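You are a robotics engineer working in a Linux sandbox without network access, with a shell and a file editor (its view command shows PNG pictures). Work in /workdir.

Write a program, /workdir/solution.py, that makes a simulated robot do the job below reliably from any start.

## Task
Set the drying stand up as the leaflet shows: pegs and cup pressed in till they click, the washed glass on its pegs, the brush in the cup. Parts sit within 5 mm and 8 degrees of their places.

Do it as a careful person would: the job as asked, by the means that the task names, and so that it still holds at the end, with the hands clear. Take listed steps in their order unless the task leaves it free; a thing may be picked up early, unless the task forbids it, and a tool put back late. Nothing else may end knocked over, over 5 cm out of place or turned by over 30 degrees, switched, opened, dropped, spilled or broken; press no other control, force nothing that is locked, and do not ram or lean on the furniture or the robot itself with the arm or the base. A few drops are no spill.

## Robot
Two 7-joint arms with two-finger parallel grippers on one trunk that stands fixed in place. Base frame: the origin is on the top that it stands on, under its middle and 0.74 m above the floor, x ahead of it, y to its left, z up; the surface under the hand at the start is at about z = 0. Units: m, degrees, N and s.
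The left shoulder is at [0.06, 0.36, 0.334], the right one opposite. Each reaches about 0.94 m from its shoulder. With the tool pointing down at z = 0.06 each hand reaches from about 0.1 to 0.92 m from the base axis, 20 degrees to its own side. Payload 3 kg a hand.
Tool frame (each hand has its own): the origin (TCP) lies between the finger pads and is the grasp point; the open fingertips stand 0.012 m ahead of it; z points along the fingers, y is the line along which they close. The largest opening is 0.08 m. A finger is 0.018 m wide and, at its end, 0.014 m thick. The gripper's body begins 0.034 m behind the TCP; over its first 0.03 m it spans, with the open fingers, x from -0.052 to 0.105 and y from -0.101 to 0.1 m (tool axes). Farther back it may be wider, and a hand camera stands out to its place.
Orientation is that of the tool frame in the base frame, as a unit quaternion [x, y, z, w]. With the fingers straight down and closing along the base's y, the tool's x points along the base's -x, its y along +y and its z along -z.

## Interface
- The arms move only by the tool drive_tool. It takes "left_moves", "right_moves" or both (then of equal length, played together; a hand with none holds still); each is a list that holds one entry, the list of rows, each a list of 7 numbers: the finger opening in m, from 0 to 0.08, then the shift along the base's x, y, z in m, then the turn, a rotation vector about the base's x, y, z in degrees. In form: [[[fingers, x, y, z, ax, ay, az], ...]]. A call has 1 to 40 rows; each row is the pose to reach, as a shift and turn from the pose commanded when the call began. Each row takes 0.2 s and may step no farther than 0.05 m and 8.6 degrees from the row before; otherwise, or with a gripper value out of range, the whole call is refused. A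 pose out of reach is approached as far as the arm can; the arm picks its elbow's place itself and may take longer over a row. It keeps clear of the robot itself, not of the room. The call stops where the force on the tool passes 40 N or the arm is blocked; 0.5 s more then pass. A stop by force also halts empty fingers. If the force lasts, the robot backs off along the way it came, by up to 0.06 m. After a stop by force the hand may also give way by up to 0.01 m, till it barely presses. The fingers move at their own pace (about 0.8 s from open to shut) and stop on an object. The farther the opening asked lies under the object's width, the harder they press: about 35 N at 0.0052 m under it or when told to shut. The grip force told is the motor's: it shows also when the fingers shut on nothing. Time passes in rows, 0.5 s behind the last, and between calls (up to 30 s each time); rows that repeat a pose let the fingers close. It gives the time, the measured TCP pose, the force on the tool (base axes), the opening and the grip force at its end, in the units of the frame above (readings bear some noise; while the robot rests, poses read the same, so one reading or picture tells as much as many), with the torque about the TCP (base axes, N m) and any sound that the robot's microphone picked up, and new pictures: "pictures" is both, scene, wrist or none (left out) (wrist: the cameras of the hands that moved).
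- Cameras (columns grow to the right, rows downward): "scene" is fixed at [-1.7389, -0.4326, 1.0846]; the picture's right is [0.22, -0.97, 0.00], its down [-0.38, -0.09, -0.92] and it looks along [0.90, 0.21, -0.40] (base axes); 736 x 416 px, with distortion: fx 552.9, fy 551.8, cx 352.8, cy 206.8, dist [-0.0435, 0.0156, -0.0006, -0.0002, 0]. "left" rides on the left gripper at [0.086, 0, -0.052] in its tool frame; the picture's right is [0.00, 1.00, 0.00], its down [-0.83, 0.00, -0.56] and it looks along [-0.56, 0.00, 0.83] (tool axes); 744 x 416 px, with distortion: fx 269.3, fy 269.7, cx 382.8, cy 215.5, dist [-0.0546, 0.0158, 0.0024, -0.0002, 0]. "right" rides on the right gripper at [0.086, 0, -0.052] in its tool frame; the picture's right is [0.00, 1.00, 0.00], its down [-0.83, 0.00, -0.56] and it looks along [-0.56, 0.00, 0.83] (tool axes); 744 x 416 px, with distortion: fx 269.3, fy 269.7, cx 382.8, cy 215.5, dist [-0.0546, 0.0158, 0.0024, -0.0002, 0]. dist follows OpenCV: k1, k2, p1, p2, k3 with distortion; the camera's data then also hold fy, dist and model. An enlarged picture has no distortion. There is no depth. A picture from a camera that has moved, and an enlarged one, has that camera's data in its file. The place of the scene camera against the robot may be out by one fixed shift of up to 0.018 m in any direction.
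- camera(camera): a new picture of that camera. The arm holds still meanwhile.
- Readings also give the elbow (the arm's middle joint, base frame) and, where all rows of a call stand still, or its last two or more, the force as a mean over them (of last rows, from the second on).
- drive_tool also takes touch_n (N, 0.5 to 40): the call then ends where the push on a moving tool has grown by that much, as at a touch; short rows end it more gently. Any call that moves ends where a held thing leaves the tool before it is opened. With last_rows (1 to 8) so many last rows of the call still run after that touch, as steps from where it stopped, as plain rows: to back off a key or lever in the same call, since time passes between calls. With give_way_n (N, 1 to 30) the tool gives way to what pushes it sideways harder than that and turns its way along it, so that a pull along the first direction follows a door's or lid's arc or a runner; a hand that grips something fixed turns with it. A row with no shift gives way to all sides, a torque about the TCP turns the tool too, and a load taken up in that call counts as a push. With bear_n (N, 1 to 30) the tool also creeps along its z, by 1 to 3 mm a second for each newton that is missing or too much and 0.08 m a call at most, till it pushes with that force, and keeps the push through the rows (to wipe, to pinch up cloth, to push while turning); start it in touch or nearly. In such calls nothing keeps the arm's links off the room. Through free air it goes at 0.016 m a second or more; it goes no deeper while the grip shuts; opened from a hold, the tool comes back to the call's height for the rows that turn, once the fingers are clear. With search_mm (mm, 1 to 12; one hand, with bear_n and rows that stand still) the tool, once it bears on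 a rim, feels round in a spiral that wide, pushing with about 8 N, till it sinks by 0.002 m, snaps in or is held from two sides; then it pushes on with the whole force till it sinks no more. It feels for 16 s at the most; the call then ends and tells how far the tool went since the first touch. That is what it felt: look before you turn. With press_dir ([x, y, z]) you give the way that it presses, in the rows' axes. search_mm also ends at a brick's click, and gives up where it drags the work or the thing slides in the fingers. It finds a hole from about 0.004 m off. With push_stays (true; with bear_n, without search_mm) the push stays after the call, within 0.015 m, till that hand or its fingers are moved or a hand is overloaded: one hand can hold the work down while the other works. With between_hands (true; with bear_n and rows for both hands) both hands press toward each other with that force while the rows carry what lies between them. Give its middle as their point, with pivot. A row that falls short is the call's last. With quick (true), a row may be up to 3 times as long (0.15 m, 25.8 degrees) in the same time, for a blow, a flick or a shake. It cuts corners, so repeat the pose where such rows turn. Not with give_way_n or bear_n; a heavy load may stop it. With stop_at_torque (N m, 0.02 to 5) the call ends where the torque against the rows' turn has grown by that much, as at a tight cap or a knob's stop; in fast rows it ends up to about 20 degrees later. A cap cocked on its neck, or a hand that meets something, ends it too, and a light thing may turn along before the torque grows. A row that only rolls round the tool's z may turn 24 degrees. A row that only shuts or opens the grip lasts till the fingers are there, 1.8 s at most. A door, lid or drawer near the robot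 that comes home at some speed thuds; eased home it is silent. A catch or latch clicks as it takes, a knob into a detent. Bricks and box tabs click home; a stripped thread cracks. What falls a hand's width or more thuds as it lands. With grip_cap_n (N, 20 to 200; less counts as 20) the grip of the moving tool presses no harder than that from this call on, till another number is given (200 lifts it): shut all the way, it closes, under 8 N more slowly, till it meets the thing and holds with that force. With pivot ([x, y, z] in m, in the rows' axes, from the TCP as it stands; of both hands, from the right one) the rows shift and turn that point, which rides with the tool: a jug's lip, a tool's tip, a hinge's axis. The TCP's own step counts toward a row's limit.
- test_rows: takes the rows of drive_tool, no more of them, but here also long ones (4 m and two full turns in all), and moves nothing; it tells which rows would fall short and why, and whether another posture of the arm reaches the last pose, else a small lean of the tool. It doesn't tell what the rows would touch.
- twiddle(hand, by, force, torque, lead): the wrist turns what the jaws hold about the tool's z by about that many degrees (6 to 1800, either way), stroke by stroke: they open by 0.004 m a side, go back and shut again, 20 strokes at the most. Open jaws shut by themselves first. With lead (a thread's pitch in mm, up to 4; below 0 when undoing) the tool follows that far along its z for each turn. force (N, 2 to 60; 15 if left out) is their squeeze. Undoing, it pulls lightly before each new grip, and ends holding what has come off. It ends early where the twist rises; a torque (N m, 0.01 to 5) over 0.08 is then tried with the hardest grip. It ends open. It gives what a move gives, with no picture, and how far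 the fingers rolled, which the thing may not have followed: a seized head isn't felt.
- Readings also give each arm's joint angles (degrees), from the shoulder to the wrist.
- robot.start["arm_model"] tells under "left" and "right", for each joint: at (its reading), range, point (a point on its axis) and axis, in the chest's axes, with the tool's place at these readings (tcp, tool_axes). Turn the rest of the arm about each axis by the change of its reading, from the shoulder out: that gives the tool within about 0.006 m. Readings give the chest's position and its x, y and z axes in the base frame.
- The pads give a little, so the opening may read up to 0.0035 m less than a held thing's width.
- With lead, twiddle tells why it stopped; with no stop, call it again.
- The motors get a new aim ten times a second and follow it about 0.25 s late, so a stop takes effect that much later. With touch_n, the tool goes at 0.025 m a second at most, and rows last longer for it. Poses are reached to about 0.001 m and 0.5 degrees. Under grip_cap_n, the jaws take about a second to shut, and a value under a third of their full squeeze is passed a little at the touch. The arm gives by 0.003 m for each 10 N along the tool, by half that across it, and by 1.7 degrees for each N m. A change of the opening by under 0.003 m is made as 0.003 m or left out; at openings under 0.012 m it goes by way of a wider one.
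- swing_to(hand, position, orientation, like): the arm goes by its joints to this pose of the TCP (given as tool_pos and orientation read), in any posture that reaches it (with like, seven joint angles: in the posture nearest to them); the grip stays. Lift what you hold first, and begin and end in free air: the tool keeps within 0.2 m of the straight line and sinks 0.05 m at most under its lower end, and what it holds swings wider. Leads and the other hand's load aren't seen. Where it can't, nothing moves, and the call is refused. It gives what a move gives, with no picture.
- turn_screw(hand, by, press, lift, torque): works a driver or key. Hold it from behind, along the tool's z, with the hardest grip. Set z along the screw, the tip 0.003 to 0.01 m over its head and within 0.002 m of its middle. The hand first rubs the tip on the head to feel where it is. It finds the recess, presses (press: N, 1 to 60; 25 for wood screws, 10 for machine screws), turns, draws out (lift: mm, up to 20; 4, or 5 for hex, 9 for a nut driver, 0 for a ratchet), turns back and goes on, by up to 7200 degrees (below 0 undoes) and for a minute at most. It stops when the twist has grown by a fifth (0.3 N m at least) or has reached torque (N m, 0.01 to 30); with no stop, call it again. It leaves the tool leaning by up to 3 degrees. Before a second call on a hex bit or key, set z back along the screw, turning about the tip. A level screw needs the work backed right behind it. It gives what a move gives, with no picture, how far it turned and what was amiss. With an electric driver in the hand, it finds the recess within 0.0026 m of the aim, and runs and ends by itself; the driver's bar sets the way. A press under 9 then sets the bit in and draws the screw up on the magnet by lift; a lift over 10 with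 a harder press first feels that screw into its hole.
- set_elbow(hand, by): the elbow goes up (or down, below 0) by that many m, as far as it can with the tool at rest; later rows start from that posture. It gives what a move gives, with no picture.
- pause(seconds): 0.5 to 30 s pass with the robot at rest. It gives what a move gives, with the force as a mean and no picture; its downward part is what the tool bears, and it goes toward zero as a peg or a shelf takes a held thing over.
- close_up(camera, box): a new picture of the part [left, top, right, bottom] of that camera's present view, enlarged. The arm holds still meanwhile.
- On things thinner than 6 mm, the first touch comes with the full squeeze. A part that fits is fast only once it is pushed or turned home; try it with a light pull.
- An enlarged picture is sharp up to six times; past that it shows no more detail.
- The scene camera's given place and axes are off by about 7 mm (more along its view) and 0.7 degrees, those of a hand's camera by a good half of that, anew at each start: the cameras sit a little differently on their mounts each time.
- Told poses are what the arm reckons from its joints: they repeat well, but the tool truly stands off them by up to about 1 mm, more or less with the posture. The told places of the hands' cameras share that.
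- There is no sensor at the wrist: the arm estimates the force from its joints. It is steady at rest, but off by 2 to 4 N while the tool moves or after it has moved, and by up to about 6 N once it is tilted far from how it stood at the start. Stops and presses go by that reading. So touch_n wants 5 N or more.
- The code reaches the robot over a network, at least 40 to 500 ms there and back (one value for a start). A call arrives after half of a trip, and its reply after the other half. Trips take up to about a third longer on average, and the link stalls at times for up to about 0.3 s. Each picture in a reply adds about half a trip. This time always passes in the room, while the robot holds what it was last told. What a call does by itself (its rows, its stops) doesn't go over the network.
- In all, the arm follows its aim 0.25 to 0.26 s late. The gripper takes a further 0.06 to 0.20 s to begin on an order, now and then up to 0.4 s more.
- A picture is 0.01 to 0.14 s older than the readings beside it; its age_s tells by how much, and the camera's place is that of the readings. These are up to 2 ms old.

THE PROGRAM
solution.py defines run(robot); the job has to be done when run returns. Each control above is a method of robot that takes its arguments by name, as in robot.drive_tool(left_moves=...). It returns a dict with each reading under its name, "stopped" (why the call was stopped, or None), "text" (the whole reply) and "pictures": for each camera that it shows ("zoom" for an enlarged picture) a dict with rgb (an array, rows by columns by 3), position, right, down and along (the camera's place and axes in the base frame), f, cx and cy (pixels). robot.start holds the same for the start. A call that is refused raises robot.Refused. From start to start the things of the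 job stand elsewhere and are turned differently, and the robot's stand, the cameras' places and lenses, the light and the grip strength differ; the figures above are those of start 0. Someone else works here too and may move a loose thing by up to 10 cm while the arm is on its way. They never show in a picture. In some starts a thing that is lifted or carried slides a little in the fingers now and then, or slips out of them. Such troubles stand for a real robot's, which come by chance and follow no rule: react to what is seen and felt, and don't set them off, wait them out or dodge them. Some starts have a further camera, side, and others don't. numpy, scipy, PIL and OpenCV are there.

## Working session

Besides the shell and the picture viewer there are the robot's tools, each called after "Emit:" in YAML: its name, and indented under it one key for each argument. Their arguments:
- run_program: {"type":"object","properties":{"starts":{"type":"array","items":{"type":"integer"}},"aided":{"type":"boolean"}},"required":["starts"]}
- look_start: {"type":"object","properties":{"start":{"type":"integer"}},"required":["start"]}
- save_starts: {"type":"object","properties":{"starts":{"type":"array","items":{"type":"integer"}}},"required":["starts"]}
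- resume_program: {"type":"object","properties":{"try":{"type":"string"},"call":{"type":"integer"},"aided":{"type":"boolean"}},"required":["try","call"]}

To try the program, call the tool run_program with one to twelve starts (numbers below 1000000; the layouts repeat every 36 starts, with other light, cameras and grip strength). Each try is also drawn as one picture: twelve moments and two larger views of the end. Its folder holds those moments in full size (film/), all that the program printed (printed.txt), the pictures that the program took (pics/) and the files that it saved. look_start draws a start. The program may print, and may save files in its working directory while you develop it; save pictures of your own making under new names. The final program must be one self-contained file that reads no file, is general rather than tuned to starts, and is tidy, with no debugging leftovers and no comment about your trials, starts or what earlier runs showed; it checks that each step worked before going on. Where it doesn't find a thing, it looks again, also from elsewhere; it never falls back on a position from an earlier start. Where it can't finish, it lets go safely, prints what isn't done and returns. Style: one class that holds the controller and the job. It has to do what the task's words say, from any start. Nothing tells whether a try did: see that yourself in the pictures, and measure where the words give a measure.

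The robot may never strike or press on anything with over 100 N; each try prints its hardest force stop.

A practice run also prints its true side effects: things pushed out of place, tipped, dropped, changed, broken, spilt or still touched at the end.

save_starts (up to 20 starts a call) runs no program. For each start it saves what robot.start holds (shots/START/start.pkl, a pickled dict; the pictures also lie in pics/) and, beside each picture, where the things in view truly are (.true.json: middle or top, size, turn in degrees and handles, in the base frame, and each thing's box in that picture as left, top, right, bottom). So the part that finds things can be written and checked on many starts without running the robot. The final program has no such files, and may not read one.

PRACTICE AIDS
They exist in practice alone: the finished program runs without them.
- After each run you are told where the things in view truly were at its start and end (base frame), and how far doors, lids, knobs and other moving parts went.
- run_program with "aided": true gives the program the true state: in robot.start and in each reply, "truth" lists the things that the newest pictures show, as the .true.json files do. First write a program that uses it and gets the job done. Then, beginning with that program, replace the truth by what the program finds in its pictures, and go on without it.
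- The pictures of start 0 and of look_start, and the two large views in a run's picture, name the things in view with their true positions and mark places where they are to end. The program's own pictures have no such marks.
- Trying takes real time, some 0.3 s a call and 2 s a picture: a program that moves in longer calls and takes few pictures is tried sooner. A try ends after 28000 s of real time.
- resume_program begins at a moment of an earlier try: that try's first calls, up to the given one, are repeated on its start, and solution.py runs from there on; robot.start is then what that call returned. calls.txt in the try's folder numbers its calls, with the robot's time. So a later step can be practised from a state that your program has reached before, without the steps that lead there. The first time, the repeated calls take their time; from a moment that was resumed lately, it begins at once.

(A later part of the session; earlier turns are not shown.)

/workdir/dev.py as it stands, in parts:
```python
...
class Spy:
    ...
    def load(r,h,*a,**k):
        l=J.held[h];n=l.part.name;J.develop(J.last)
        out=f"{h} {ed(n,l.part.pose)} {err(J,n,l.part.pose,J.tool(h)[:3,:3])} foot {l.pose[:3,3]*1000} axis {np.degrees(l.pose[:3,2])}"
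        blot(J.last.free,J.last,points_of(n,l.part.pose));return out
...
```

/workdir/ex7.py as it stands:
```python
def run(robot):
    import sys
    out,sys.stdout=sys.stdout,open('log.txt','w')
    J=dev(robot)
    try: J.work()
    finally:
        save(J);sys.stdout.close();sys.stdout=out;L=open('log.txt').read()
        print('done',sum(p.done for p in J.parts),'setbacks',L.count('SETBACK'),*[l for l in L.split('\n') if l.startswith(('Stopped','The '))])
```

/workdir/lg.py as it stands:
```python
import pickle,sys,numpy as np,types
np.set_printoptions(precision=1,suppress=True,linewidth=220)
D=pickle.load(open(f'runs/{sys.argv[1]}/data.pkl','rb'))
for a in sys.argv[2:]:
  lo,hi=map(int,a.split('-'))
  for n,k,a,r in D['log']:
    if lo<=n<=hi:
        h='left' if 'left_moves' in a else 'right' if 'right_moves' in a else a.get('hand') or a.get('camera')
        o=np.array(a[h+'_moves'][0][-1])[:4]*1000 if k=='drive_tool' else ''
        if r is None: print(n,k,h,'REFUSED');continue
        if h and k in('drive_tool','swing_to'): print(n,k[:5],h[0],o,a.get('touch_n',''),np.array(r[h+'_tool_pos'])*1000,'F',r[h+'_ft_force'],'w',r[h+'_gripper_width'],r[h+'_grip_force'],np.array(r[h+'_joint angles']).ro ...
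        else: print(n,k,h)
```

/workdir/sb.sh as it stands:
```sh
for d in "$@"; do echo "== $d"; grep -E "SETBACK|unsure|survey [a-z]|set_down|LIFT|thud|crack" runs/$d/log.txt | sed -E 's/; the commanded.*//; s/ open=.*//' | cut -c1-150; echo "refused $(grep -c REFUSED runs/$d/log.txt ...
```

View /workdir/tmp/v.png

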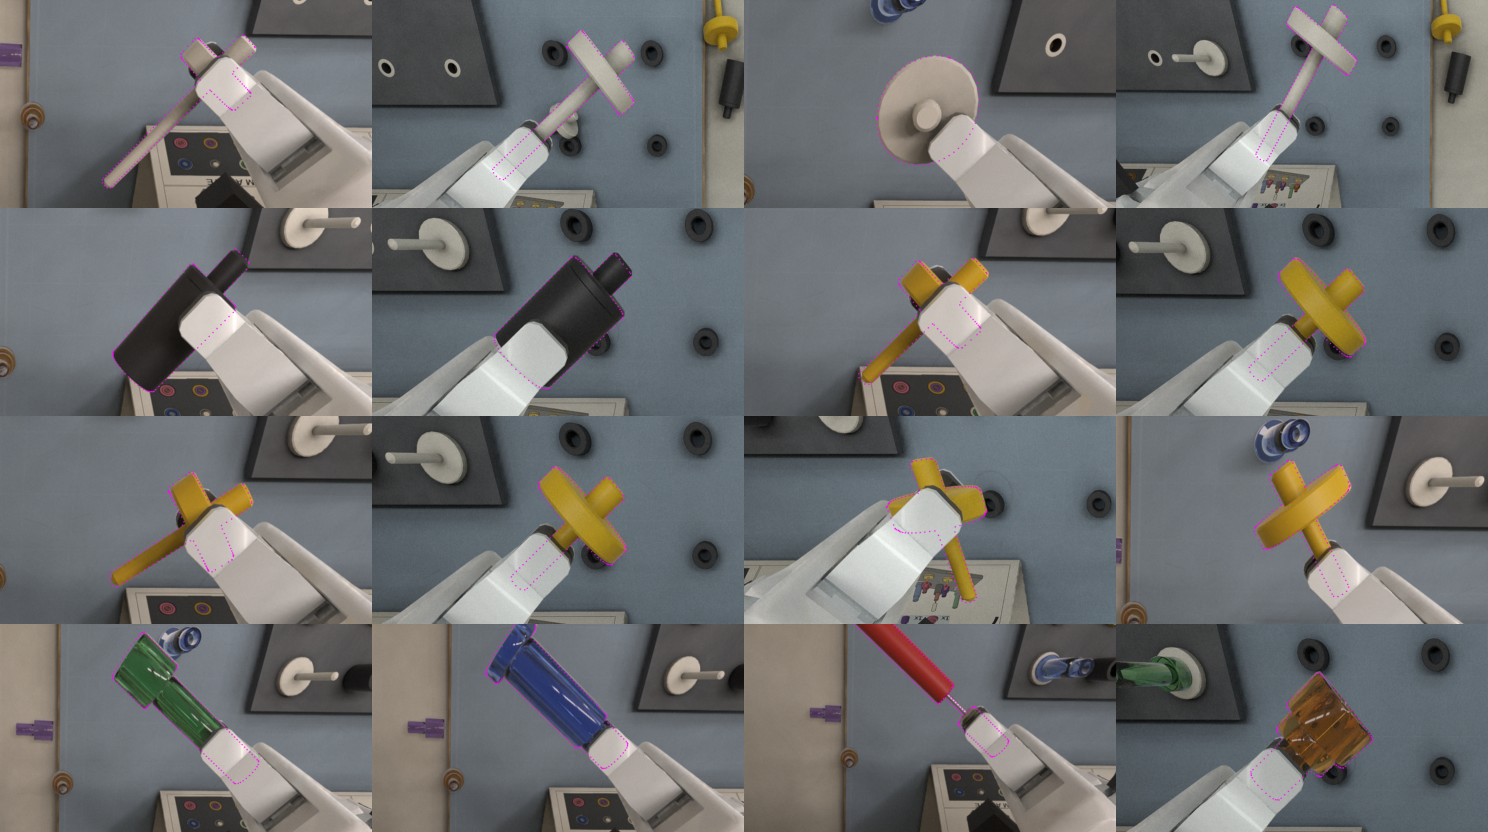

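```bash
cd /workdir && cp -r src src_022 && cat src/[a-h]_*.py dev.py ex7.py > solution.py && cat > mv.py <<'E'
import pickle,sys,glob,numpy as np
for f in sorted(sum([glob.glob(f'runs/{p}*/data.pkl') for p in sys.argv[1:]],[])):
    D=pickle.load(open(f,'rb'));P={};out=[]
    for v in D['views']:
        for t in v.truth or []:
            if not any(k in t['name'] for k in('glass','peg','cup','brush')):
                p=P.setdefault(t['name'],t['centre'])
                if np.linalg.norm(np.subtract(p,t['centre']))>0.0015: out.append((v.call,t['name'],np.subtract(t['centre'],p).round(3)));P[t['name']]=t['centre']
    print(f.split('/')[1],out,list(P) if len(P)!=3 else '')
E
python mv.py 018 019 02 | awk 'length>16'; grep -H "things round" runs/02*/log.txt | cut -c1-100
```

```text
018_start0 [] ['drying stand leaflet', 'slate drying base', 'blue work board', 'yellow plug', 'blue plug', 'wand dock', 'yellow lead', 'pipe base']
018_start2 [] ['slate drying base', 'drying stand leaflet', 'blue work board', 'yellow plug', 'blue plug', 'wand dock', 'yellow lead', 'blue ice section', 'teal drip catcher']
018_start26 [] ['drying stand leaflet', 'slate drying base', 'blue work board', 'teal drip catcher', 'titanium nail', 'blue plug', 'yellow plug', 'white ceramic dish', 'wand dock', 'yellow lead', 'pipe base']
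018_start3 [] ['drying stand leaflet', 'slate drying base', 'blue work board', 'yellow plug', 'wand dock', 'blue plug']
018_start30 [] ['slate drying base', 'drying stand leaflet', 'blue work board', 'yellow plug', 'blue plug', 'wand dock', 'yellow lead', 'coil stand']
018_start4 [] ['slate drying base', 'drying stand leaflet', 'blue work board', 'yellow plug', 'blue plug', 'wand dock', 'yellow lead']
019_start1 [] ['slate drying base', 'drying stand leaflet', 'blue work board', 'yellow plug', 'wand dock', 'blue plug']
019_start26 [] ['drying stand leaflet', 'slate drying base', 'blue work board', 'blue plug', 'yellow plug', 'teal drip catcher', 'white ceramic dish', 'titanium nail', 'wand dock']
019_start3 [] ['drying stand leaflet', 'slate drying base', 'blue work board', 'yellow plug', 'wand dock', 'blue plug']
019_start9 [] ['slate drying base', 'drying stand leaflet', 'blue work board', 'yellow plug', 'wand dock']
020_start0 [] ['drying stand leaflet', 'slate drying base', 'blue work board', 'yellow plug', 'blue plug', 'pipe base', 'wand dock']
020_start14 [] ['slate drying base', 'drying stand leaflet', 'blue work board', 'blue ice section', 'wand dock', 'yellow lead', 'coil stand', 'blue lead', 'water pipe leaflet', 'pipe base', 'teal drip catcher', 'yellow plug', 'blue plug']
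020_start20 [] ['slate drying base', 'drying stand leaflet', 'blue work board', 'yellow plug', 'blue plug', 'wand dock', 'yellow lead']
020_start24 [] ['drying stand leaflet', 'slate drying base', 'blue work board', 'pipe base', 'white ceramic dish', 'yellow plug', 'blue plug']
020_start27 [] ['slate drying base', 'drying stand leaflet', 'blue work board', 'wand dock', 'yellow plug']
020_start30 [] ['slate drying base', 'drying stand leaflet', 'blue work board', 'yellow plug', 'blue plug', 'wand dock', 'white work board', 'coil stand', 'yellow lead', 'heat probe']
021_start10 [] ['slate drying base', 'drying stand leaflet', 'blue work board', 'blue plug', 'yellow plug', 'wand dock', 'blue lead']
021_start11 [] ['slate drying base', 'drying stand leaflet', 'blue work board', 'wand dock', 'blue lead', 'blue plug', 'yellow plug', 'yellow lead']
021_start12 [] ['slate drying base', 'drying stand leaflet', 'blue work board', 'yellow plug', 'wand dock']
021_start13 [] ['slate drying base', 'drying stand leaflet', 'blue work board', 'wand dock', 'yellow plug']
021_start6 [] ['drying stand leaflet', 'slate drying base', 'blue work board', 'wand dock', 'heat probe']
021_start7 [] ['slate drying base', 'drying stand leaflet', 'blue work board', 'yellow plug', 'blue plug', 'wand dock', 'yellow lead']
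021_start8 [] ['slate drying base', 'drying stand leaflet', 'blue work board', 'blue plug']
022_start13 [] ['slate drying base', 'drying stand leaflet', 'blue work board', 'wand dock', 'yellow plug']
022_start2 [] ['slate drying base', 'drying stand leaflet', 'blue work board', 'blue ice section', 'yellow plug', 'blue plug', 'wand dock', 'teal drip catcher']
022_start24 [] ['drying stand leaflet', 'slate drying base', 'blue work board', 'pipe base', 'white ceramic dish', 'yellow plug', 'blue plug']
022_start4 [] ['slate drying base', 'drying stand leaflet', 'blue work board', 'yellow plug', 'blue plug', 'wand dock']
runs/020_start20/log.txt:[217]  SETBACK things round the short peg are not where they seemed
runs/021_start10/log.txt:[66]  SETBACK things round the long peg are not where they seemed
runs/021_start10/log.txt:[79]  SETBACK things round the long peg are not where they seemed
runs/021_start11/log.txt:[93]  SETBACK things round the cup are not where they seemed
runs/021_start11/log.txt:[235]  SETBACK things round the green glass are not where they seemed
runs/021_start8/log.txt:[141]  SETBACK things round the short peg are not where they seemed
runs/022_start4/log.txt:[114]  SETBACK things round the cup are not where they seemed
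```

Emit:
run_program:
  starts: [15,16,17,18,19,21,22,23]
  aided: true

```text
start 15: the program ran to its end; ended at 664 s after 347 calls; force stops 0; side effects: none; picture: runs/023_start15/film.png
truly, at the start (base frame, m): green glass downstem middle [0.293, -0.381, 0.057], turned 179.0 degrees; blue glass mouth tube middle [0.568, -0.459, 0.054], turned 97.0 degrees; orange glass bowl middle [0.36, -0.323, 0.035], turned 63.0 degrees; purple glass reducer middle [0.419, -0.345, 0.036], turned 93.0 degrees; pink glass bowl middle [0.489, -0.34, 0.034], turned -108.0 degrees; red stem brush middle [0.275, -0.338, 0.075], turned -90.0 degrees; long white peg middle [0.222, -0.027, 0.024], turned 172.0 degrees; long white peg middle [0.231, 0.139, 0.024], turned 49.0 degrees; short yellow peg middle [0.368, 0.11, 0.03], turned 20.0 degrees; short yellow peg middle [0.295, 0.238, 0.019], turned -30.0 degrees; short yellow peg middle [0.292, 0.067, 0.03], turned -2.0 degrees; black brush cup middle [0.304, 0.009, 0.024], turned -54.0 degrees; drying stand leaflet middle [0.622, -0.148, 0.144], turned -90.0 degrees; blue work board middle [0.465, -0.148, 0.021], turned -90.0 degrees; slate drying base middle [0.355, -0.148, 0.021], turned -90.0 degrees
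truly, at the end (base frame, m): green glass downstem middle [0.389, -0.073, 0.087], turned -136.0 degrees; blue glass mouth tube middle [0.389, -0.222, 0.084], turned 157.0 degrees; orange glass bowl middle [0.32, -0.074, 0.065], turned -162.0 degrees; purple glass reducer middle [0.32, -0.147, 0.066], turned -133.0 degrees; pink glass bowl middle [0.32, -0.224, 0.063], turned -38.0 degrees; red stem brush middle [0.389, -0.148, 0.099], turned -76.0 degrees; long white peg middle [0.388, -0.223, 0.065], turned -30.0 degrees; long white peg middle [0.388, -0.073, 0.066], turned -179.0 degrees; short yellow peg middle [0.32, -0.073, 0.048], turned 62.0 degrees; short yellow peg middle [0.321, -0.223, 0.047], turned 59.0 degrees; short yellow peg middle [0.32, -0.148, 0.048], turned -60.0 degrees; black brush cup middle [0.388, -0.148, 0.048], turned 150.0 degrees
done 12 setbacks 0

start 16: the program ran to its end; ended at 757 s after 400 calls; force stops 0; side effects: none; picture: runs/023_start16/film.png
truly, at the start (base frame, m): green glass downstem middle [0.396, -0.214, 0.057], turned -169.0 degrees; blue glass mouth tube middle [0.216, -0.262, 0.054], turned 35.0 degrees; orange glass bowl middle [0.532, -0.289, 0.035], turned 95.0 degrees; purple glass reducer middle [0.481, -0.26, 0.036], turned 169.0 degrees; pink glass bowl middle [0.32, -0.227, 0.034], turned 59.0 degrees; red stem brush middle [0.275, -0.188, 0.075], turned -90.0 degrees; long white peg middle [0.26, 0.197, 0.032], turned -69.0 degrees; long white peg middle [0.365, 0.29, 0.031], turned 5.0 degrees; short yellow peg middle [0.398, 0.354, 0.03], turned 69.0 degrees; short yellow peg middle [0.444, 0.215, 0.03], turned 161.0 degrees; short yellow peg middle [0.229, 0.125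, 0.03], turned -26.0 degrees; black brush cup middle [0.363, 0.151, 0.024], turned 17.0 degrees; drying stand leaflet middle [0.622, 0.002, 0.144], turned -90.0 degrees; blue work board middle [0.465, 0.002, 0.021], turned -90.0 degrees; slate drying base middle [0.355, 0.002, 0.021], turned -90.0 degrees
truly, at the end (base frame, m): green glass downstem middle [0.388, 0.076, 0.087], turned -171.0 degrees; blue glass mouth tube middle [0.388, -0.074, 0.084], turned 156.0 degrees; orange glass bowl middle [0.32, 0.077, 0.065], turned 50.0 degrees; purple glass reducer middle [0.319, 0.001, 0.066], turned 112.0 degrees; pink glass bowl middle [0.32, -0.074, 0.064], turned 104.0 degrees; red stem brush middle [0.386, 0.002, 0.1], turned -60.0 degrees; long white peg middle [0.388, 0.076, 0.066], turned -169.0 degrees; long white peg middle [0.388, -0.074, 0.066], turned -45.0 degrees; short yellow peg middle [0.32, 0.001, 0.048], turned 16.0 degrees; short yellow peg middle [0.319, -0.074, 0.048], turned 30.0 degrees; short yellow peg middle [0.32, 0.076, 0.048], turned 60.0 degrees; black brush cup middle [0.387, 0.001, 0.049], turned 17.0 degrees
done 12 setbacks 6

start 17: the program ran to its end; ended at 694 s after 409 calls; force stops 0; side effects: none; picture: runs/023_start17/film.png
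truly, at the start (base frame, m): green glass downstem middle [0.545, -0.441, 0.057], turned 131.0 degrees; blue glass mouth tube middle [0.231, -0.333, 0.054], turned -169.0 degrees; orange glass bowl middle [0.45, -0.392, 0.035], turned 152.0 degrees; purple glass reducer middle [0.342, -0.447, 0.036], turned 80.0 degrees; pink glass bowl middle [0.44, -0.298, 0.034], turned 164.0 degrees; red stem brush middle [0.275, -0.288, 0.075], turned -90.0 degrees; long white peg middle [0.366, 0.307, 0.013], turned 135.0 degrees; long white peg middle [0.464, 0.335, 0.013], turned -78.0 degrees; short yellow peg middle [0.068, 0.186, 0.019], turned 173.0 degrees; short yellow peg middle [0.388, 0.143, 0.03], turned -23.0 degrees; short yellow peg middle [0.221, -0.032, 0.03], turned 37.0 degrees; black brush cup middle [0.471, 0.012, 0.024], turned 177.0 degrees; drying stand leaflet middle [0.622, -0.098, 0.144], turned -90.0 degrees; blue work board middle [0.465, -0.098, 0.021], turned -90.0 degrees; slate drying base middle [0.355, -0.098, 0.021], turned -90.0 degrees
truly, at the end (base frame, m): green glass downstem middle [0.387, -0.023, 0.087], turned -141.0 degrees; blue glass mouth tube middle [0.389, -0.172, 0.084], turned -93.0 degrees; orange glass bowl middle [0.319, -0.024, 0.065], turned 120.0 degrees; purple glass reducer middle [0.32, -0.099, 0.066], turned -143.0 degrees; pink glass bowl middle [0.32, -0.173, 0.064], turned -135.0 degrees; red stem brush middle [0.387, -0.099, 0.099], turned -46.0 degrees; long white peg middle [0.388, -0.173, 0.066], turned -21.0 degrees; long white peg middle [0.387, -0.023, 0.066], turned 177.0 degrees; short yellow peg middle [0.32, -0.173, 0.048], turned 112.0 degrees; short yellow peg middle [0.319, -0.023, 0.047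], turned 60.0 degrees; short yellow peg middle [0.32, -0.098, 0.047], turned 15.0 degrees; black brush cup middle [0.388, -0.098, 0.048], turned 152.0 degrees
done 12 setbacks 6

start 18: the program ran to its end; ended at 632 s after 361 calls; force stops 0; side effects: none; picture: runs/023_start18/film.png
truly, at the start (base frame, m): green glass downstem middle [0.512, -0.37, 0.057], turned -116.0 degrees; blue glass mouth tube middle [0.441, -0.444, 0.054], turned 6.0 degrees; orange glass bowl middle [0.327, -0.41, 0.035], turned -170.0 degrees; purple glass reducer middle [0.308, -0.356, 0.036], turned 30.0 degrees; pink glass bowl middle [0.543, -0.445, 0.034], turned -152.0 degrees; red stem brush middle [0.275, -0.288, 0.075], turned -90.0 degrees; long white peg middle [0.38, 0.05, 0.024], turned 83.0 degrees; long white peg middle [0.248, -0.139, 0.032], turned 69.0 degrees; short yellow peg middle [0.443, 0.23, 0.03], turned -58.0 degrees; short yellow peg middle [0.243, 0.326, 0.014], turned 91.0 degrees; short yellow peg middle [0.474, 0.012, 0.03], turned 66.0 degrees; black brush cup middle [0.306, 0.22, 0.024], turned -8.0 degrees; drying stand leaflet middle [0.622, -0.098, 0.144], turned -90.0 degrees; blue work board middle [0.465, -0.098, 0.021], turned -90.0 degrees; slate drying base middle [0.355, -0.098, 0.021], turned -90.0 degrees
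truly, at the end (base frame, m): green glass downstem middle [0.39, -0.024, 0.087], turned -114.0 degrees; blue glass mouth tube middle [0.389, -0.173, 0.084], turned 81.0 degrees; orange glass bowl middle [0.321, -0.022, 0.065], turned 8.0 degrees; purple glass reducer middle [0.321, -0.098, 0.066], turned 124.0 degrees; pink glass bowl middle [0.321, -0.173, 0.063], turned -153.0 degrees; red stem brush middle [0.39, -0.097, 0.099], turned -46.0 degrees; long white peg middle [0.389, -0.173, 0.066], turned 76.0 degrees; long white peg middle [0.389, -0.022, 0.066], turned 0.0 degrees; short yellow peg middle [0.321, -0.173, 0.047], turned 65.0 degrees; short yellow peg middle [0.321, -0.098, 0.048], turned 84.0 degrees; short yellow peg middle [0.321, -0.023, 0.048], turned 30.0 degrees; black brush cup middle [0.389, -0.098, 0.048], turned 151.0 degrees
done 12 setbacks 3

start 19: the program ran to its end; ended at 690 s after 347 calls; force stops 0; side effects: none; picture: runs/023_start19/film.png
truly, at the start (base frame, m): green glass downstem middle [0.422, -0.254, 0.057], turned -91.0 degrees; blue glass mouth tube middle [0.487, -0.33, 0.054], turned 71.0 degrees; orange glass bowl middle [0.298, -0.273, 0.035], turned 61.0 degrees; purple glass reducer middle [0.291, -0.341, 0.036], turned -102.0 degrees; pink glass bowl middle [0.178, -0.239, 0.034], turned 64.0 degrees; red stem brush middle [0.225, -0.188, 0.075], turned -90.0 degrees; long white peg middle [0.425, 0.113, 0.024], turned -88.0 degrees; long white peg middle [0.31, 0.239, 0.024], turned 95.0 degrees; short yellow peg middle [0.399, 0.228, 0.03], turned 121.0 degrees; short yellow peg middle [0.061, 0.202, 0.019], turned -155.0 degrees; short yellow peg middle [0.202, 0.34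, 0.03], turned -15.0 degrees; black brush cup middle [0.171, 0.177, 0.024], turned 74.0 degrees; drying stand leaflet middle [0.572, 0.002, 0.144], turned -90.0 degrees; blue work board middle [0.415, 0.002, 0.021], turned -90.0 degrees; slate drying base middle [0.305, 0.002, 0.021], turned -90.0 degrees
truly, at the end (base frame, m): green glass downstem middle [0.339, 0.077, 0.087], turned -165.0 degrees; blue glass mouth tube middle [0.34, -0.073, 0.084], turned 71.0 degrees; orange glass bowl middle [0.269, 0.077, 0.065], turned -173.0 degrees; purple glass reducer middle [0.271, 0.002, 0.066], turned -56.0 degrees; pink glass bowl middle [0.271, -0.072, 0.064], turned -86.0 degrees; red stem brush middle [0.339, 0.003, 0.099], turned -43.0 degrees; long white peg middle [0.339, -0.073, 0.066], turned 15.0 degrees; long white peg middle [0.339, 0.077, 0.066], turned 151.0 degrees; short yellow peg middle [0.271, 0.002, 0.047], turned 135.0 degrees; short yellow peg middle [0.271, 0.077, 0.048], turned -79.0 degrees; short yellow peg middle [0.271, -0.073, 0.048], turned -78.0 degrees; black brush cup middle [0.339, 0.002, 0.048], turned 122.0 degrees
done 12 setbacks 2

start 21: the program ran to its end; ended at 593 s after 324 calls; force stops 0; side effects: none; picture: runs/023_start21/film.png
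truly, at the start (base frame, m): green glass downstem middle [0.271, -0.274, 0.057], turned -147.0 degrees; blue glass mouth tube middle [0.356, -0.226, 0.054], turned -84.0 degrees; orange glass bowl middle [0.332, -0.279, 0.035], turned -45.0 degrees; purple glass reducer middle [0.427, -0.177, 0.036], turned -153.0 degrees; pink glass bowl middle [0.417, -0.35, 0.034], turned -142.0 degrees; red stem brush middle [0.275, -0.188, 0.075], turned -90.0 degrees; long white peg middle [0.272, 0.376, 0.017], turned -61.0 degrees; long white peg middle [0.433, 0.264, 0.024], turned 12.0 degrees; short yellow peg middle [0.212, 0.156, 0.03], turned -42.0 degrees; short yellow peg middle [0.163, 0.223, 0.014], turned -84.0 degrees; short yellow peg middle [0.332, 0.275, 0.03], turned -167.0 degrees; black brush cup middle [0.395, 0.176, 0.024], turned -32.0 degrees; drying stand leaflet middle [0.622, 0.002, 0.144], turned -90.0 degrees; blue work board middle [0.465, 0.002, 0.021], turned -90.0 degrees; slate drying base middle [0.355, 0.002, 0.021], turned -90.0 degrees
truly, at the end (base frame, m): green glass downstem middle [0.389, 0.078, 0.087], turned -115.0 degrees; blue glass mouth tube middle [0.388, -0.073, 0.084], turned -37.0 degrees; orange glass bowl middle [0.321, 0.077, 0.065], turned 29.0 degrees; purple glass reducer middle [0.321, 0.001, 0.066], turned 114.0 degrees; pink glass bowl middle [0.321, -0.074, 0.063], turned -7.0 degrees; red stem brush middle [0.389, 0.003, 0.099], turned -60.0 degrees; long white peg middle [0.389, -0.073, 0.066], turned 179.0 degrees; long white peg middle [0.389, 0.077, 0.066], turned 31.0 degrees; short yellow peg middle [0.321, 0.077, 0.047], turned 61.0 degrees; short yellow peg middle [0.321, -0.073, 0.047], turned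 64.0 degrees; short yellow peg middle [0.321, 0.002, 0.047], turned 163.0 degrees; black brush cup middle [0.389, 0.002, 0.048], turned 21.0 degrees
done 12 setbacks 0

start 22: the program ran to its end; ended at 636 s after 360 calls; force stops 0; side effects: none; picture: runs/023_start22/film.png
truly, at the start (base frame, m): green glass downstem middle [0.348, -0.249, 0.057], turned -73.0 degrees; blue glass mouth tube middle [0.381, -0.374, 0.054], turned -156.0 degrees; orange glass bowl middle [0.277, -0.508, 0.014], turned -174.0 degrees; purple glass reducer middle [0.449, -0.338, 0.036], turned 131.0 degrees; pink glass bowl middle [0.525, -0.452, 0.034], turned 93.0 degrees; red stem brush middle [0.275, -0.288, 0.075], turned -90.0 degrees; long white peg middle [0.182, 0.244, 0.013], turned -176.0 degrees; long white peg middle [0.479, -0.133, 0.024], turned -5.0 degrees; short yellow peg middle [0.327, 0.194, 0.03], turned -15.0 degrees; short yellow peg middle [0.231, 0.127, 0.03], turned 146.0 degrees; short yellow peg middle [0.398, 0.229, 0.03], turned 105.0 degrees; black brush cup middle [0.439, 0.164, 0.024], turned -34.0 degrees; drying stand leaflet middle [0.622, -0.098, 0.144], turned -90.0 degrees; blue work board middle [0.465, -0.098, 0.021], turned -90.0 degrees; slate drying base middle [0.355, -0.098, 0.021], turned -90.0 degrees
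truly, at the end (base frame, m): green glass downstem middle [0.388, -0.023, 0.087], turned 2.0 degrees; blue glass mouth tube middle [0.389, -0.174, 0.084], turned -127.0 degrees; orange glass bowl middle [0.32, -0.023, 0.065], turned 113.0 degrees; purple glass reducer middle [0.321, -0.098, 0.066], turned 84.0 degrees; pink glass bowl middle [0.321, -0.173, 0.063], turned 93.0 degrees; red stem brush middle [0.389, -0.098, 0.099], turned -46.0 degrees; long white peg middle [0.389, -0.173, 0.066], turned 136.0 degrees; long white peg middle [0.389, -0.023, 0.066], turned 113.0 degrees; short yellow peg middle [0.321, -0.098, 0.047], turned 134.0 degrees; short yellow peg middle [0.321, -0.173, 0.047], turned 60.0 degrees; short yellow peg middle [0.321, -0.023, 0.048], turned 135.0 degrees; black brush cup middle [0.389, -0.098, 0.048], turned 0.0 degrees
done 12 setbacks 2

start 23: the program ran to its end; ended at 670 s after 376 calls; force stops 0; side effects: none; picture: runs/023_start23/film.png
truly, at the start (base frame, m): green glass downstem middle [0.522, -0.195, 0.057], turned 82.0 degrees; blue glass mouth tube middle [0.467, -0.245, 0.054], turned -170.0 degrees; orange glass bowl middle [0.46, -0.14, 0.035], turned -76.0 degrees; purple glass reducer middle [0.223, -0.2, 0.036], turned -170.0 degrees; pink glass bowl middle [0.213, -0.082, 0.034], turned -88.0 degrees; red stem brush middle [0.275, -0.088, 0.075], turned -90.0 degrees; long white peg middle [0.326, 0.261, 0.024], turned -24.0 degrees; long white peg middle [0.188, 0.302, 0.017], turned -51.0 degrees; short yellow peg middle [0.251, 0.44, 0.03], turned -92.0 degrees; short yellow peg middle [0.181, 0.189, 0.019], turned -167.0 degrees; short yellow peg middle [0.483,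 0.121, 0.03], turned 23.0 degrees; black brush cup middle [0.323, 0.411, 0.024], turned 98.0 degrees; drying stand leaflet middle [0.622, 0.102, 0.144], turned -90.0 degrees; blue work board middle [0.465, 0.102, 0.021], turned -90.0 degrees; slate drying base middle [0.355, 0.102, 0.021], turned -90.0 degrees
truly, at the end (base frame, m): green glass downstem middle [0.39, 0.177, 0.087], turned 128.0 degrees; blue glass mouth tube middle [0.388, 0.027, 0.084], turned -86.0 degrees; orange glass bowl middle [0.321, 0.176, 0.065], turned -149.0 degrees; purple glass reducer middle [0.321, 0.102, 0.066], turned -34.0 degrees; pink glass bowl middle [0.32, 0.027, 0.063], turned 53.0 degrees; red stem brush middle [0.388, 0.101, 0.099], turned -46.0 degrees; long white peg middle [0.389, 0.177, 0.066], turned -142.0 degrees; long white peg middle [0.388, 0.026, 0.066], turned -19.0 degrees; short yellow peg middle [0.32, 0.102, 0.048], turned 29.0 degrees; short yellow peg middle [0.321, 0.177, 0.048], turned 132.0 degrees; short yellow peg middle [0.32, 0.027, 0.047], turned 60.0 degrees; black brush cup middle [0.388, 0.101, 0.048], turned 47.0 degrees
done 12 setbacks 1
```

```bash
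cd /workdir; bash sb.sh 023_start{16,17,18,19,22,23} | grep -v unsure; cat > endst.py <<'E'
import pickle,sys,glob,numpy as np
for f in sorted(sum([glob.glob(f'runs/{p}*/data.pkl') for p in sys.argv[1:]],[])):
    D=pickle.load(open(f,'rb'));P={};S=D['stand'][:3,3]
    for v in D['views']:
        for t in v.truth or []:
            d=np.array(t['centre'])-S
            if any(k in t['name'] for k in('glass','peg','cup','brush')) and abs(d[0])<.05 and abs(d[1])<0.09 and d[2]<0.102: P[t['name'],round(d[0]/.034),round(d[1]/.075)]=t
    print(f.split('/')[1],len(P),[(k,t['tilt'],t['centre'][2]) for k,t in P.items() if t['tilt']>(1 if 'peg' in k[0] or 'cup' in k[0] else 2)])
E
python endst.py 022 023; sed -n '/===== cup/,/===== short/p' runs/023_start16/log.txt | cut -c1-230
```

```text
== 023_start16
[73]  SETBACK the long peg has slid in the left hand
[189]  SETBACK the short peg is not seen in the left hand
[203]  SETBACK the short peg is not seen in the left hand
[217]  SETBACK the short peg is not seen in the left hand
[231]  SETBACK the short peg is not seen in the left hand
[245]  SETBACK the short peg is not seen in the left hand
[246] set_down 
refused 0
== 023_start17
[256]  SETBACK the left arm does not follow its route
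[268]  SETBACK the left arm does not follow its route
[281]  SETBACK the left arm does not follow its route
[286]  SETBACK the left arm does not follow its route
[297]  SETBACK the left arm does not follow its route
[315]  SETBACK the blue glass does not go in
refused 23
== 023_start18
[206]  SETBACK the short peg has slid in the right hand
[216]  SETBACK the short peg is not seen in the right hand
[305]  SETBACK the orange glass has slid in the right hand
refused 3
== 023_start19
[169] take left P final=LIFT w=0.01 h=0.018 lean=90 skew=0 cost=3.8
[177] set_down 
[279]  SETBACK the orange glass has slid in the left hand
[308]  SETBACK the purple glass has slid in the right hand
refused 1
== 023_start22
[40]  SETBACK things round the long peg are not where they seemed
[83]  SETBACK things round the long peg are not where they seemed
refused 2
== 023_start23
[200] take left P final=LIFT w=0.01 h=0.018 lean=90 skew=0 cost=2.8
[209] set_down 
[268]  SETBACK the green glass does not go in
refused 2
022_start13 12 []
022_start2 12 []
022_start24 12 []
022_start4 12 []
023_start15 12 []
023_start16 12 []
023_start17 12 []
023_start18 12 []
023_start19 12 []
023_start21 12 []
023_start22 12 []
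023_start23 12 []
[86] step ===== cup 1 cpu 55 real 446
[86] take left  final=False w=0.027 h=0.023 lean=-90 skew=0 cost=3.5 open=0.043 shift=[ 0.  0. 65.] at [355.2 179.8  24.6]
[91] close_on left e0.80 err [0.5 0.6 0.4] tilt 90.4/90
[95] hand_over 
[97]   check_load left e0.94 err [-0.   0.1  0.3] tilt 75.0/75 foot [23.3  0.3  6.3] axis [-57.3  -0.    0.1]
[100] close_on right e0.82 err [-0.1 -0.2 -0.3] tilt 75.0/75
[105] put right cost 0.2
[110]   check_load right e0.94 err [-0.9  0.5 -0.3] tilt 0.3/0 foot [-0.1  0.1 55.9] axis [ -0.1  -0.1 -57.3]
[110]   sight [-0.4  0.5  0. ] axis [0. 0.]
[112]   check_load right e0.88 err [-0.6  0.2 -0.4] tilt 0.2/0 foot [-0.  -0.2 56.2] axis [ -0.1  -0.1 -57.3]
   [114] drive right [30, 4] [386.7  -0.3  74.5] F [2.6, 2.0, 9.9] w 0.026 44.2 the right tool went since the first touch: [-0.0023, -0.003, -0.0009]
   [115] drive right [7] [386.1  -0.9  75.4] F [1.8, 0.0, 1.4] w 0.0262 43.9 
[118]   sits True e0.79 apart 1.9 err [-1.3  1.6 -1.3] tilt 0.6/0
[118] step ===== short peg 3 cpu 65 real 614
```

```bash
cd /workdir && for d in runs/02[0-3]*; do echo -n "$(grep -c 'snap' $d/log.txt) "; done; echo; grep -h "\[30, 4\]" runs/023_start1[5-9]/log.txt | sed -E 's/.*F /F /; s/the (right|left) tool went since the first touch//' | cut -c1-190 | head -32; python lg.py 023_start16 113-117; sed -n '/^\[17[0-9]\] step/,/^\[26[0-9]\]/p' runs/023_start16/log.txt | cut -c1-210
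```

```text
6 6 6 6 6 6 6 6 6 6 6 6 6 6 6 6 6 6 6 5 6 6 6 6 6 6 
F [0.0, -0.1, 2.4] w 0.0063 27.6 : [-0.0001, -0.0002, -0.0112] | heard: snap | it sank and bears again, or is held from two sides
F [-1.0, 0.6, 0.7] w 0.0063 28.0 : [0.0, 0.0003, -0.0106] | heard: snap | it sank and bears again, or is held from two sides
F [0.9, 0.3, 2.4] w 0.0267 28.0 : [-0.0007, -0.0002, -0.0118] | heard: snap | it sank and bears again, or is held from two sides
F [-1.1, 1.0, 1.7] w 0.0063 28.3 : [0.0, -0.0002, -0.0104] | heard: snap | it sank and bears again, or is held from two sides
F [-0.5, 1.2, 0.1] w 0.0063 28.8 : [-0.0004, -0.0006, -0.0147] | heard: snap | it sank and bears again, or is held from two sides
F [-1.2, 0.7, 1.3] w 0.0063 28.0 : [-0.0005, -0.0002, -0.0111] | heard: snap | it sank and bears again, or is held from two sides
F [0.5, 0.3, 3.5] w 0.0061 44.1 : [-0.0006, -0.0014, -0.0123] | heard: snap | it sank and bears again, or is held from two sides
F [-1.5, -0.5, 1.4] w 0.0057 43.8 : [0.0008, 0.0003, -0.009] | heard: snap | it sank and bears again, or is held from two sides
F [2.6, 2.0, 9.9] w 0.026 44.2 : [-0.0023, -0.003, -0.0009]
F [0.6, 1.1, 3.5] w 0.0063 44.3 : [0.0001, -0.0002, -0.0088] | heard: snap | it sank and bears again, or is held from two sides
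F [-0.6, -1.2, 3.3] w 0.0061 43.4 : [0.0004, 0.0, -0.0119] | heard: snap | it sank and bears again, or is held from two sides
F [-1.3, -1.2, 2.7] w 0.0061 44.0 : [-0.0004, 0.0006, -0.008] | heard: snap | it sank and bears again, or is held from two sides
F [0.6, 0.6, -1.9] w 0.0062 27.7 : [-0.0003, 0.0004, -0.0125] | heard: snap | it sank and bears again, or is held from two sides
F [0.1, -0.9, 4.1] w 0.0064 28.6 : [-0.0001, 0.0003, -0.0231] | heard: snap | it sank and bears again, or is held from two sides
F [1.6, -1.2, 3.1] w 0.0267 27.9 : [-0.0001, -0.0005, -0.0016] | heard: snap | it sank and bears again, or is held from two sides
F [-0.3, -0.8, 1.7] w 0.0062 27.7 : [-0.0006, 0.0001, -0.011] | heard: snap | it sank and bears again, or is held from two sides
F [0.6, 0.6, 2.0] w 0.0062 28.0 : [-0.0012, 0.0002, -0.015] | heard: snap | it sank and bears again, or is held from two sides
F [-0.7, 0.7, 0.5] w 0.0064 27.7 : [-0.0006, -0.0004, -0.0163] | heard: snap | it sank and bears again, or is held from two sides
F [-0.7, -1.8, 1.2] w 0.0063 31.5 : [-0.0001, 0.0007, -0.0093] | heard: snap | it sank and bears again, or is held from two sides
F [-2.3, 1.2, 3.6] w 0.0063 32.2 : [-0.0005, -0.0007, -0.0124] | heard: snap | it sank and bears again, or is held from two sides
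F [-0.2, -0.3, 1.6] w 0.0264 31.7 : [-0.0007, -0.0001, -0.0134] | heard: snap | it sank and bears again, or is held from two sides
F [-0.4, -0.3, 0.5] w 0.0063 31.9 : [-0.0014, 0.0006, -0.0128] | heard: snap | it sank and bears again, or is held from two sides
F [-0.7, -0.3, 3.0] w 0.0063 32.1 : [0.0001, 0.0008, -0.0089] | heard: snap | it sank and bears again, or is held from two sides
F [-0.3, -1.0, 1.7] w 0.006 32.1 : [-0.0002, 0.0002, -0.0095] | heard: snap | it sank and bears again, or is held from two sides
F [-0.3, 1.8, 0.7] w 0.0063 32.9 : [-0.0009, -0.002, -0.0104] | heard: snap | it sank and bears again, or is held from two sides
F [-1.5, -1.9, 0.2] w 0.0063 32.8 : [-0.0002, 0.0004, -0.0121] | heard: snap | it sank and bears again, or is held from two sides
F [0.0, 1.9, 1.9] w 0.0264 32.8 : [-0.001, -0.0001, -0.002] | heard: snap | it sank and bears again, or is held from two sides
F [-1.7, 1.0, 1.3] w 0.0063 32.6 : [0.0, -0.0006, -0.009] | heard: snap | it sank and bears again, or is held from two sides
F [0.6, 0.1, 1.8] w 0.0059 32.7 : [-0.0006, -0.0005, -0.012] | heard: snap | it sank and bears again, or is held from two sides
F [-1.3, -1.2, 2.4] w 0.0063 32.9 : [0.0001, 0.0001, -0.0088] | heard: snap | it sank and bears again, or is held from two sides
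113 drive r [ 0.  -0.1 -0.6 -1.9] 7 [388.8   1.8  89.8] F [-0.1, -0.2, 2.6] w 0.026 43.5 [ 25  18  21 139 -14  25 -47] 
114 drive r [0. 0. 0. 0.]  [386.7  -0.3  74.5] F [2.6, 2.0, 9.9] w 0.026 44.2 [ 26  20  19 140 -19  21 -44] 
115 drive r [ 0.  0.  0. 12.] 7 [386.1  -0.9  75.4] F [1.8, 0.0, 1.4] w 0.0262 43.9 [ 26  19  19 140 -18  21 -44] stopped in row 1 (right hand): the force on the tool changed by as much as was asked; the commanded pose now l
116 drive r [43.  0.  0.  0.]  [385.3  -1.1  75.3] F [1.6, -1.2, 2.1] w 0.0433 0.0 [ 26  19  19 140 -18  22 -44] 
117 drive r [43.  0.  0. 60.]  [384.4  -1.8 134.7] F [2.0, -0.6, 0.3] w 0.0433 0.0 [ 22  10  25 141  -9  29 -50] 
[177] step ===== short peg 5 cpu 83 real 824
[177] take left  final=True w=0.007 h=0.050 lean=60 skew=0 cost=5.5 open=0.023 shift=[-0.  0. 65.] at [434.8 186.5  29.5]
[181] close_on left e0.94 err [-0.3 -0.6 -0.4] tilt 89.6/90
[185] put left cost 2.6
[189]  SETBACK the short peg is not seen in the left hand
[197]   measure_load left e0.00 err [-0.3 -0.  -0.7] tilt 76.3/76 foot [-41.3   0.1  26.7] axis [ 49.7   0.  -28.4] confirmed True
[197] put left cost 5.6
[203]  SETBACK the short peg is not seen in the left hand
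[211]   measure_load left e0.00 err [0.1 0.  0.1] tilt 76.5/77 foot [-41.3   0.3  26.6] axis [ 49.8  -0.1 -28.4] confirmed True
[211] put left cost 8.5
[217]  SETBACK the short peg is not seen in the left hand
[225]   measure_load left e0.00 err [-0.4  0.2 -0.6] tilt 76.5/77 foot [-41.8   0.3  25.9] axis [ 49.7  -0.1 -28.5] confirmed True
[225] put left cost 11.5
[231]  SETBACK the short peg is not seen in the left hand
[239]   measure_load left e0.00 err [ 0.1  0.6 -0.7] tilt 76.7/77 foot [-41.7   0.7  26.8] axis [ 49.8  -0.1 -28.4] confirmed True
[239] put left cost 14.5
[245]  SETBACK the short peg is not seen in the left hand
[246] set_down 
   [250] drive left [5] [397.2 467.2  20. ] F [0.9, 0.7, 0.0] w 0.0057 44.2 
[252] doubt short peg
[252] survey 
[258]   survey 
[258] take left  final=False w=0.038 h=0.019 lean=-75 skew=0 cost=2.9 open=0.054 shift=[ 0.  0. 65.] at [361.1 431.9  18.7]
[261] close_on left e0.85 err [ 0.3 -0.  -0.2] tilt 89.2/90
```

```bash
cd /workdir && sed -n '/^\[1[89][0-9]\] step/,/^\[24[0-9]\]/p' runs/023_start18/log.txt | cut -c1-210; sed -n '/===== blue/,/===== brush/p' runs/023_start17/log.txt | cut -c1-200; python lg.py 023_start17 244-262
```

```text
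[195] step ===== short peg 5 cpu 74 real 750
[195] take right  final=True w=0.007 h=0.050 lean=60 skew=0 cost=6.3 open=0.023 shift=[ 0. -0. 65.] at [469.2 244.7  30.1]
[199] close_on right e0.94 err [ 2.3  0.7 -0.5] tilt 89.8/90
[203] put right cost 2.7
[206]  SETBACK the short peg has slid in the right hand
[212]   measure_load right e0.86 err [-0.8  0.1  0.4] tilt 76.3/76 foot [-39.3   0.1  28.8] axis [ 48.2   0.  -30.9] confirmed False
[212] put right cost 5.7
[216]  SETBACK the short peg is not seen in the right hand
[223]   measure_load right e0.80 err [-0.5 -0.4  0.1] tilt 76.2/76 foot [-38.9   0.1  29.7] axis [ 47.5  -0.  -32.1] confirmed True
[223] put right cost 8.9
[228]   check_load right e0.98 err [0.1 0.2 0.3] tilt 0.2/0 foot [-38.8  -0.1  29.9] axis [ 47.4  -0.  -32.1]
[228]   sight [0. 0. 0.] axis [0. 0.]
[230]   check_load right e0.98 err [0.1 0.3 1. ] tilt 0.3/0 foot [-39.   -0.1  29.9] axis [ 47.5  -0.  -32.1]
   [232] drive right [30, 4] [ 318.3 -172.    66.6] F [-0.3, -1.0, 1.7] w 0.006 32.1 the right tool went since the first touch: [-0.0002, 0.0002, -0.0095] | heard: snap | it sank and bears again, or is held fro
[235]   sits True e0.98 apart 0.8 err [ 0.7  0.4 -0.9] tilt 0.2/0
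[235] step ===== green glass 0 cpu 82 real 883
[235] take right  final=True w=0.016 h=0.073 lean=0 skew=0 cost=0.1 open=0.032 shift=[ 0. -0. 65.] at [ 512.5 -370.    10.9]
[239] close_on right e0.69 err [ 0.3  0.2 -0.2] tilt 0.1/0
[243] put right cost 0.2
[244] step ===== blue glass 2 cpu 106 real 948
[244] take left  final=True w=0.018 h=0.081 lean=0 skew=0 cost=3.1 open=0.034 shift=[ 0. -0. 65.] at [ 230.8 -334.3   10.8]
   [248] REFUSED swing_to it found no way there; nothing moved [ 55.5  43.8  26.7  84.8 -21.9  56.7 -62.1]
   [250] REFUSED swing_to it found no way there; nothing moved [ 55.5  43.8  26.7  84.8 -21.9  56.7 -62.1]
   [252] REFUSED swing_to it found no way there; nothing moved [ 55.5  43.8  26.7  84.8 -21.9  56.7 -62.1]
   [254] REFUSED swing_to it found no way there; nothing moved [ 55.5  43.8  26.7  84.8 -21.9  56.7 -62.1]
   [255] REFUSED swing_to it found no way there; nothing moved [ 46.2  50.4  41.2  83.6 -35.2  61.6 -56.1]
[256]  SETBACK the left arm does not follow its route
[257] take left  final=True w=0.018 h=0.081 lean=0 skew=0 cost=3.3 open=0.034 shift=[-0. -0. 65.] at [ 230.8 -334.3   10.8]
   [260] REFUSED swing_to it found no way there; nothing moved [ 58.6  42.8  22.5  85.  -18.2  55.9 -94. ]
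   [262] REFUSED swing_to it found no way there; nothing moved [ 58.6  42.8  22.5  85.  -18.2  55.9 -94. ]
   [265] REFUSED swing_to it found no way there; nothing moved [ 58.6  42.8  22.5  85.  -18.2  55.9 -94. ]
   [266] REFUSED swing_to it found no way there; nothing moved [ 46.9  48.8  41.4  83.2 -33.5  63.8 -86.7]
   [267] REFUSED swing_to it found no way there; nothing moved [ 41.   51.9  50.9  82.3 -41.2  67.8 -83.1]
[268]  SETBACK the left arm does not follow its route
[269] take left  final=True w=0.022 h=0.060 lean=0 skew=0 cost=4.3 open=0.038 shift=[-0. -0. 65.] at [ 230.8 -334.3   10.8]
   [272] REFUSED swing_to it found no way there; nothing moved [ 58.7  40.4  22.6  84.4 -16.9  58.7 -94.7]
   [274] REFUSED swing_to it found no way there; nothing moved [ 58.7  40.4  22.6  84.4 -16.9  58.7 -94.7]
   [276] REFUSED swing_to it found no way there; nothing moved [ 58.7  40.4  22.6  84.4 -16.9  58.7 -94.7]
   [278] REFUSED swing_to it found no way there; nothing moved [ 59.4  44.4  21.4  85.2 -18.4  53.9 -93.9]
   [279] REFUSED swing_to it found no way there; nothing moved [ 48.7  48.6  37.5  83.8 -31.1  60.5 -88.1]
   [280] REFUSED swing_to it found no way there; nothing moved [ 43.3  50.6  45.6  83.2 -37.5  63.8 -85.1]
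[281]  SETBACK the left arm does not follow its route
[282] take left  final=True w=0.022 h=0.060 lean=-15 skew=0 cost=5.6 open=0.038 shift=[ 0. -0. 65.] at [ 230.8 -334.3   10.8]
   [284] REFUSED swing_to it found no way there; nothing moved [ 43.6  53.1  45.7  82.8 -30.   66.3 -84.4]
   [285] REFUSED swing_to it found no way there; nothing moved [ 38.2  59.1  56.6  81.8 -44.8  70.8 -80.7]
[286]  SETBACK the left arm does not follow its route
[287] take left  final=True w=0.018 h=0.081 lean=0 skew=0 cost=6.1 open=0.034 shift=[ 0. -0. 65.] at [ 230.8 -334.3   10.8]
   [290] REFUSED swing_to it found no way there; nothing moved [ 55.5  43.8  26.7  84.8 -21.9  56.7 -62.1]
   [292] REFUSED swing_to it found no way there; nothing moved [ 55.5  43.8  26.7  84.8 -21.9  56.7 -62.1]
   [294] REFUSED swing_to it found no way there; nothing moved [ 55.5  43.8  26.7  84.8 -21.9  56.7 -62.1]
   [295] REFUSED swing_to it found no way there; nothing moved [ 45.4  51.8  43.1  83.3 -37.4  62.8 -55.2]
   [296] REFUSED swing_to it found no way there; nothing moved [ 40.3  55.8  51.3  82.5 -45.2  65.8 -51.8]
[297]  SETBACK the left arm does not follow its route
[298] take right  final=True w=0.022 h=0.059 lean=45 skew=0 cost=6.4 open=0.038 shift=[ 15.2 -15.2  61.4] at [ 230.8 -334.3   10.8]
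[304] close_on right e0.88 err [-0.2  0.6 -0.1] tilt 0.1/0
[308] put right cost 2.7
[310]   check_load right e0.96 err [-0.1  0.2  0.5] tilt 0.2/0 foot [-40.2   0.   43.5] axis [ 40.3   0.2 -40.7]
[310]   sight [-1.3 -0.1 -0.1] axis [ 0.7 -0.1]
[312]   check_load right e0.97 err [-0.1 -0.   0.4] tilt 0.6/0 foot [-40.2   0.1  43.5] axis [ 40.3   0.3 -40.7]
   [314] drive right [5] [ 389.7 -172.6  104.3] F [1.5, 0.1, 0.3] w 0.0212 16.6 
[315]  SETBACK the blue glass does not go in
[320]   measure_load right e0.82 err [ 1.3  0.  -1.6] tilt 75.5/75 foot [-39.1   0.   42.1] axis [ 40.4   0.  -40.7] confirmed True
[320] put right cost 2.7
[323]   check_load right e0.97 err [ 2.1 -0.3 -0.6] tilt 0.3/0 foot [-39.3  -0.   42.1] axis [ 40.6   0.2 -40.4]
[323]   sight [-1.2 -0.1 -0.1] axis [ 0.6 -0. ]
[325]   check_load right e0.97 err [ 1.6  0.3 -0.6] tilt 0.3/0 foot [-39.1  -0.   42.3] axis [ 40.6   0.2 -40.5]
   [327] drive right [5] [ 390.7 -171.8   99.9] F [2.8, 0.9, 2.3] w 0.0212 16.8 
[330]   sits True e0.96 apart 0.6 err [-1.5 -0.7 -0.1] tilt 0.6/0
[330] step ===== brush 1 cpu 118 real 1109
244 close_up right
245 drive l [34.  0.  0.  0.]  [477.2 360.  510.3] F [-0.1, -0.3, -0.1] w 0.0345 0.1 [  0 -25   0 118   0  87   0] 
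246 swing r   [ 476.9 -360.7  510.2] F [1.2, 0.1, 0.9] w 0.0317 0.1 [ -2 -25   1 118   1  87   0] 
247 swing l   [535.4  -7.6 366. ] F [0.3, -0.6, 1.1] w 0.0345 0.0 [ 27   9  14 102 -11  72 -31] 
248 swing_to left REFUSED
249 swing l   [ 424.7 -199.2  264.8] F [-0.5, -2.0, -1.2] w 0.0345 0.1 [ 41  26  21  94 -17  64 -46] 
250 swing_to left REFUSED
251 swing l   [ 336.3 -275.6  211.2] F [-1.5, -0.3, -0.3] w 0.0345 0.1 [ 47  35  25  89 -20  61 -54] 
252 swing_to left REFUSED
253 drive l [  34.  -105.4  -58.7  -54.4]  [ 231.2 -334.5  157.1] F [0.8, -1.7, -0.8] w 0.0345 0.2 [ 37  57  56  82 -49  66 -50] 
254 swing_to left REFUSED
255 swing_to left REFUSED
256 drive l [ 34.  -11.2   4.2 -15.8]  [ 219.2 -331.3  141. ] F [0.2, -0.2, -1.6] w 0.0345 0.1 [ 31  71  72  81 -68  78 -45] 
257 pause None
258 drive l [34.  0.  0.  0.]  [ 219.4 -331.3  140.9] F [0.3, -0.3, -1.6] w 0.0345 0.1 [ 31  72  72  81 -68  78 -45] 
259 swing l   [ 259.8 -347.9  311.9] F [0.3, -0.4, -0.6] w 0.0345 0.0 [ 43  42  46  73 -27  73 -80] 
260 swing_to left REFUSED
261 swing l   [ 238.6 -348.1  229.8] F [-1.3, -1.0, 1.0] w 0.0345 0.0 [ 50  43  34  79 -23  64 -87] 
262 swing_to left REFUSED
```

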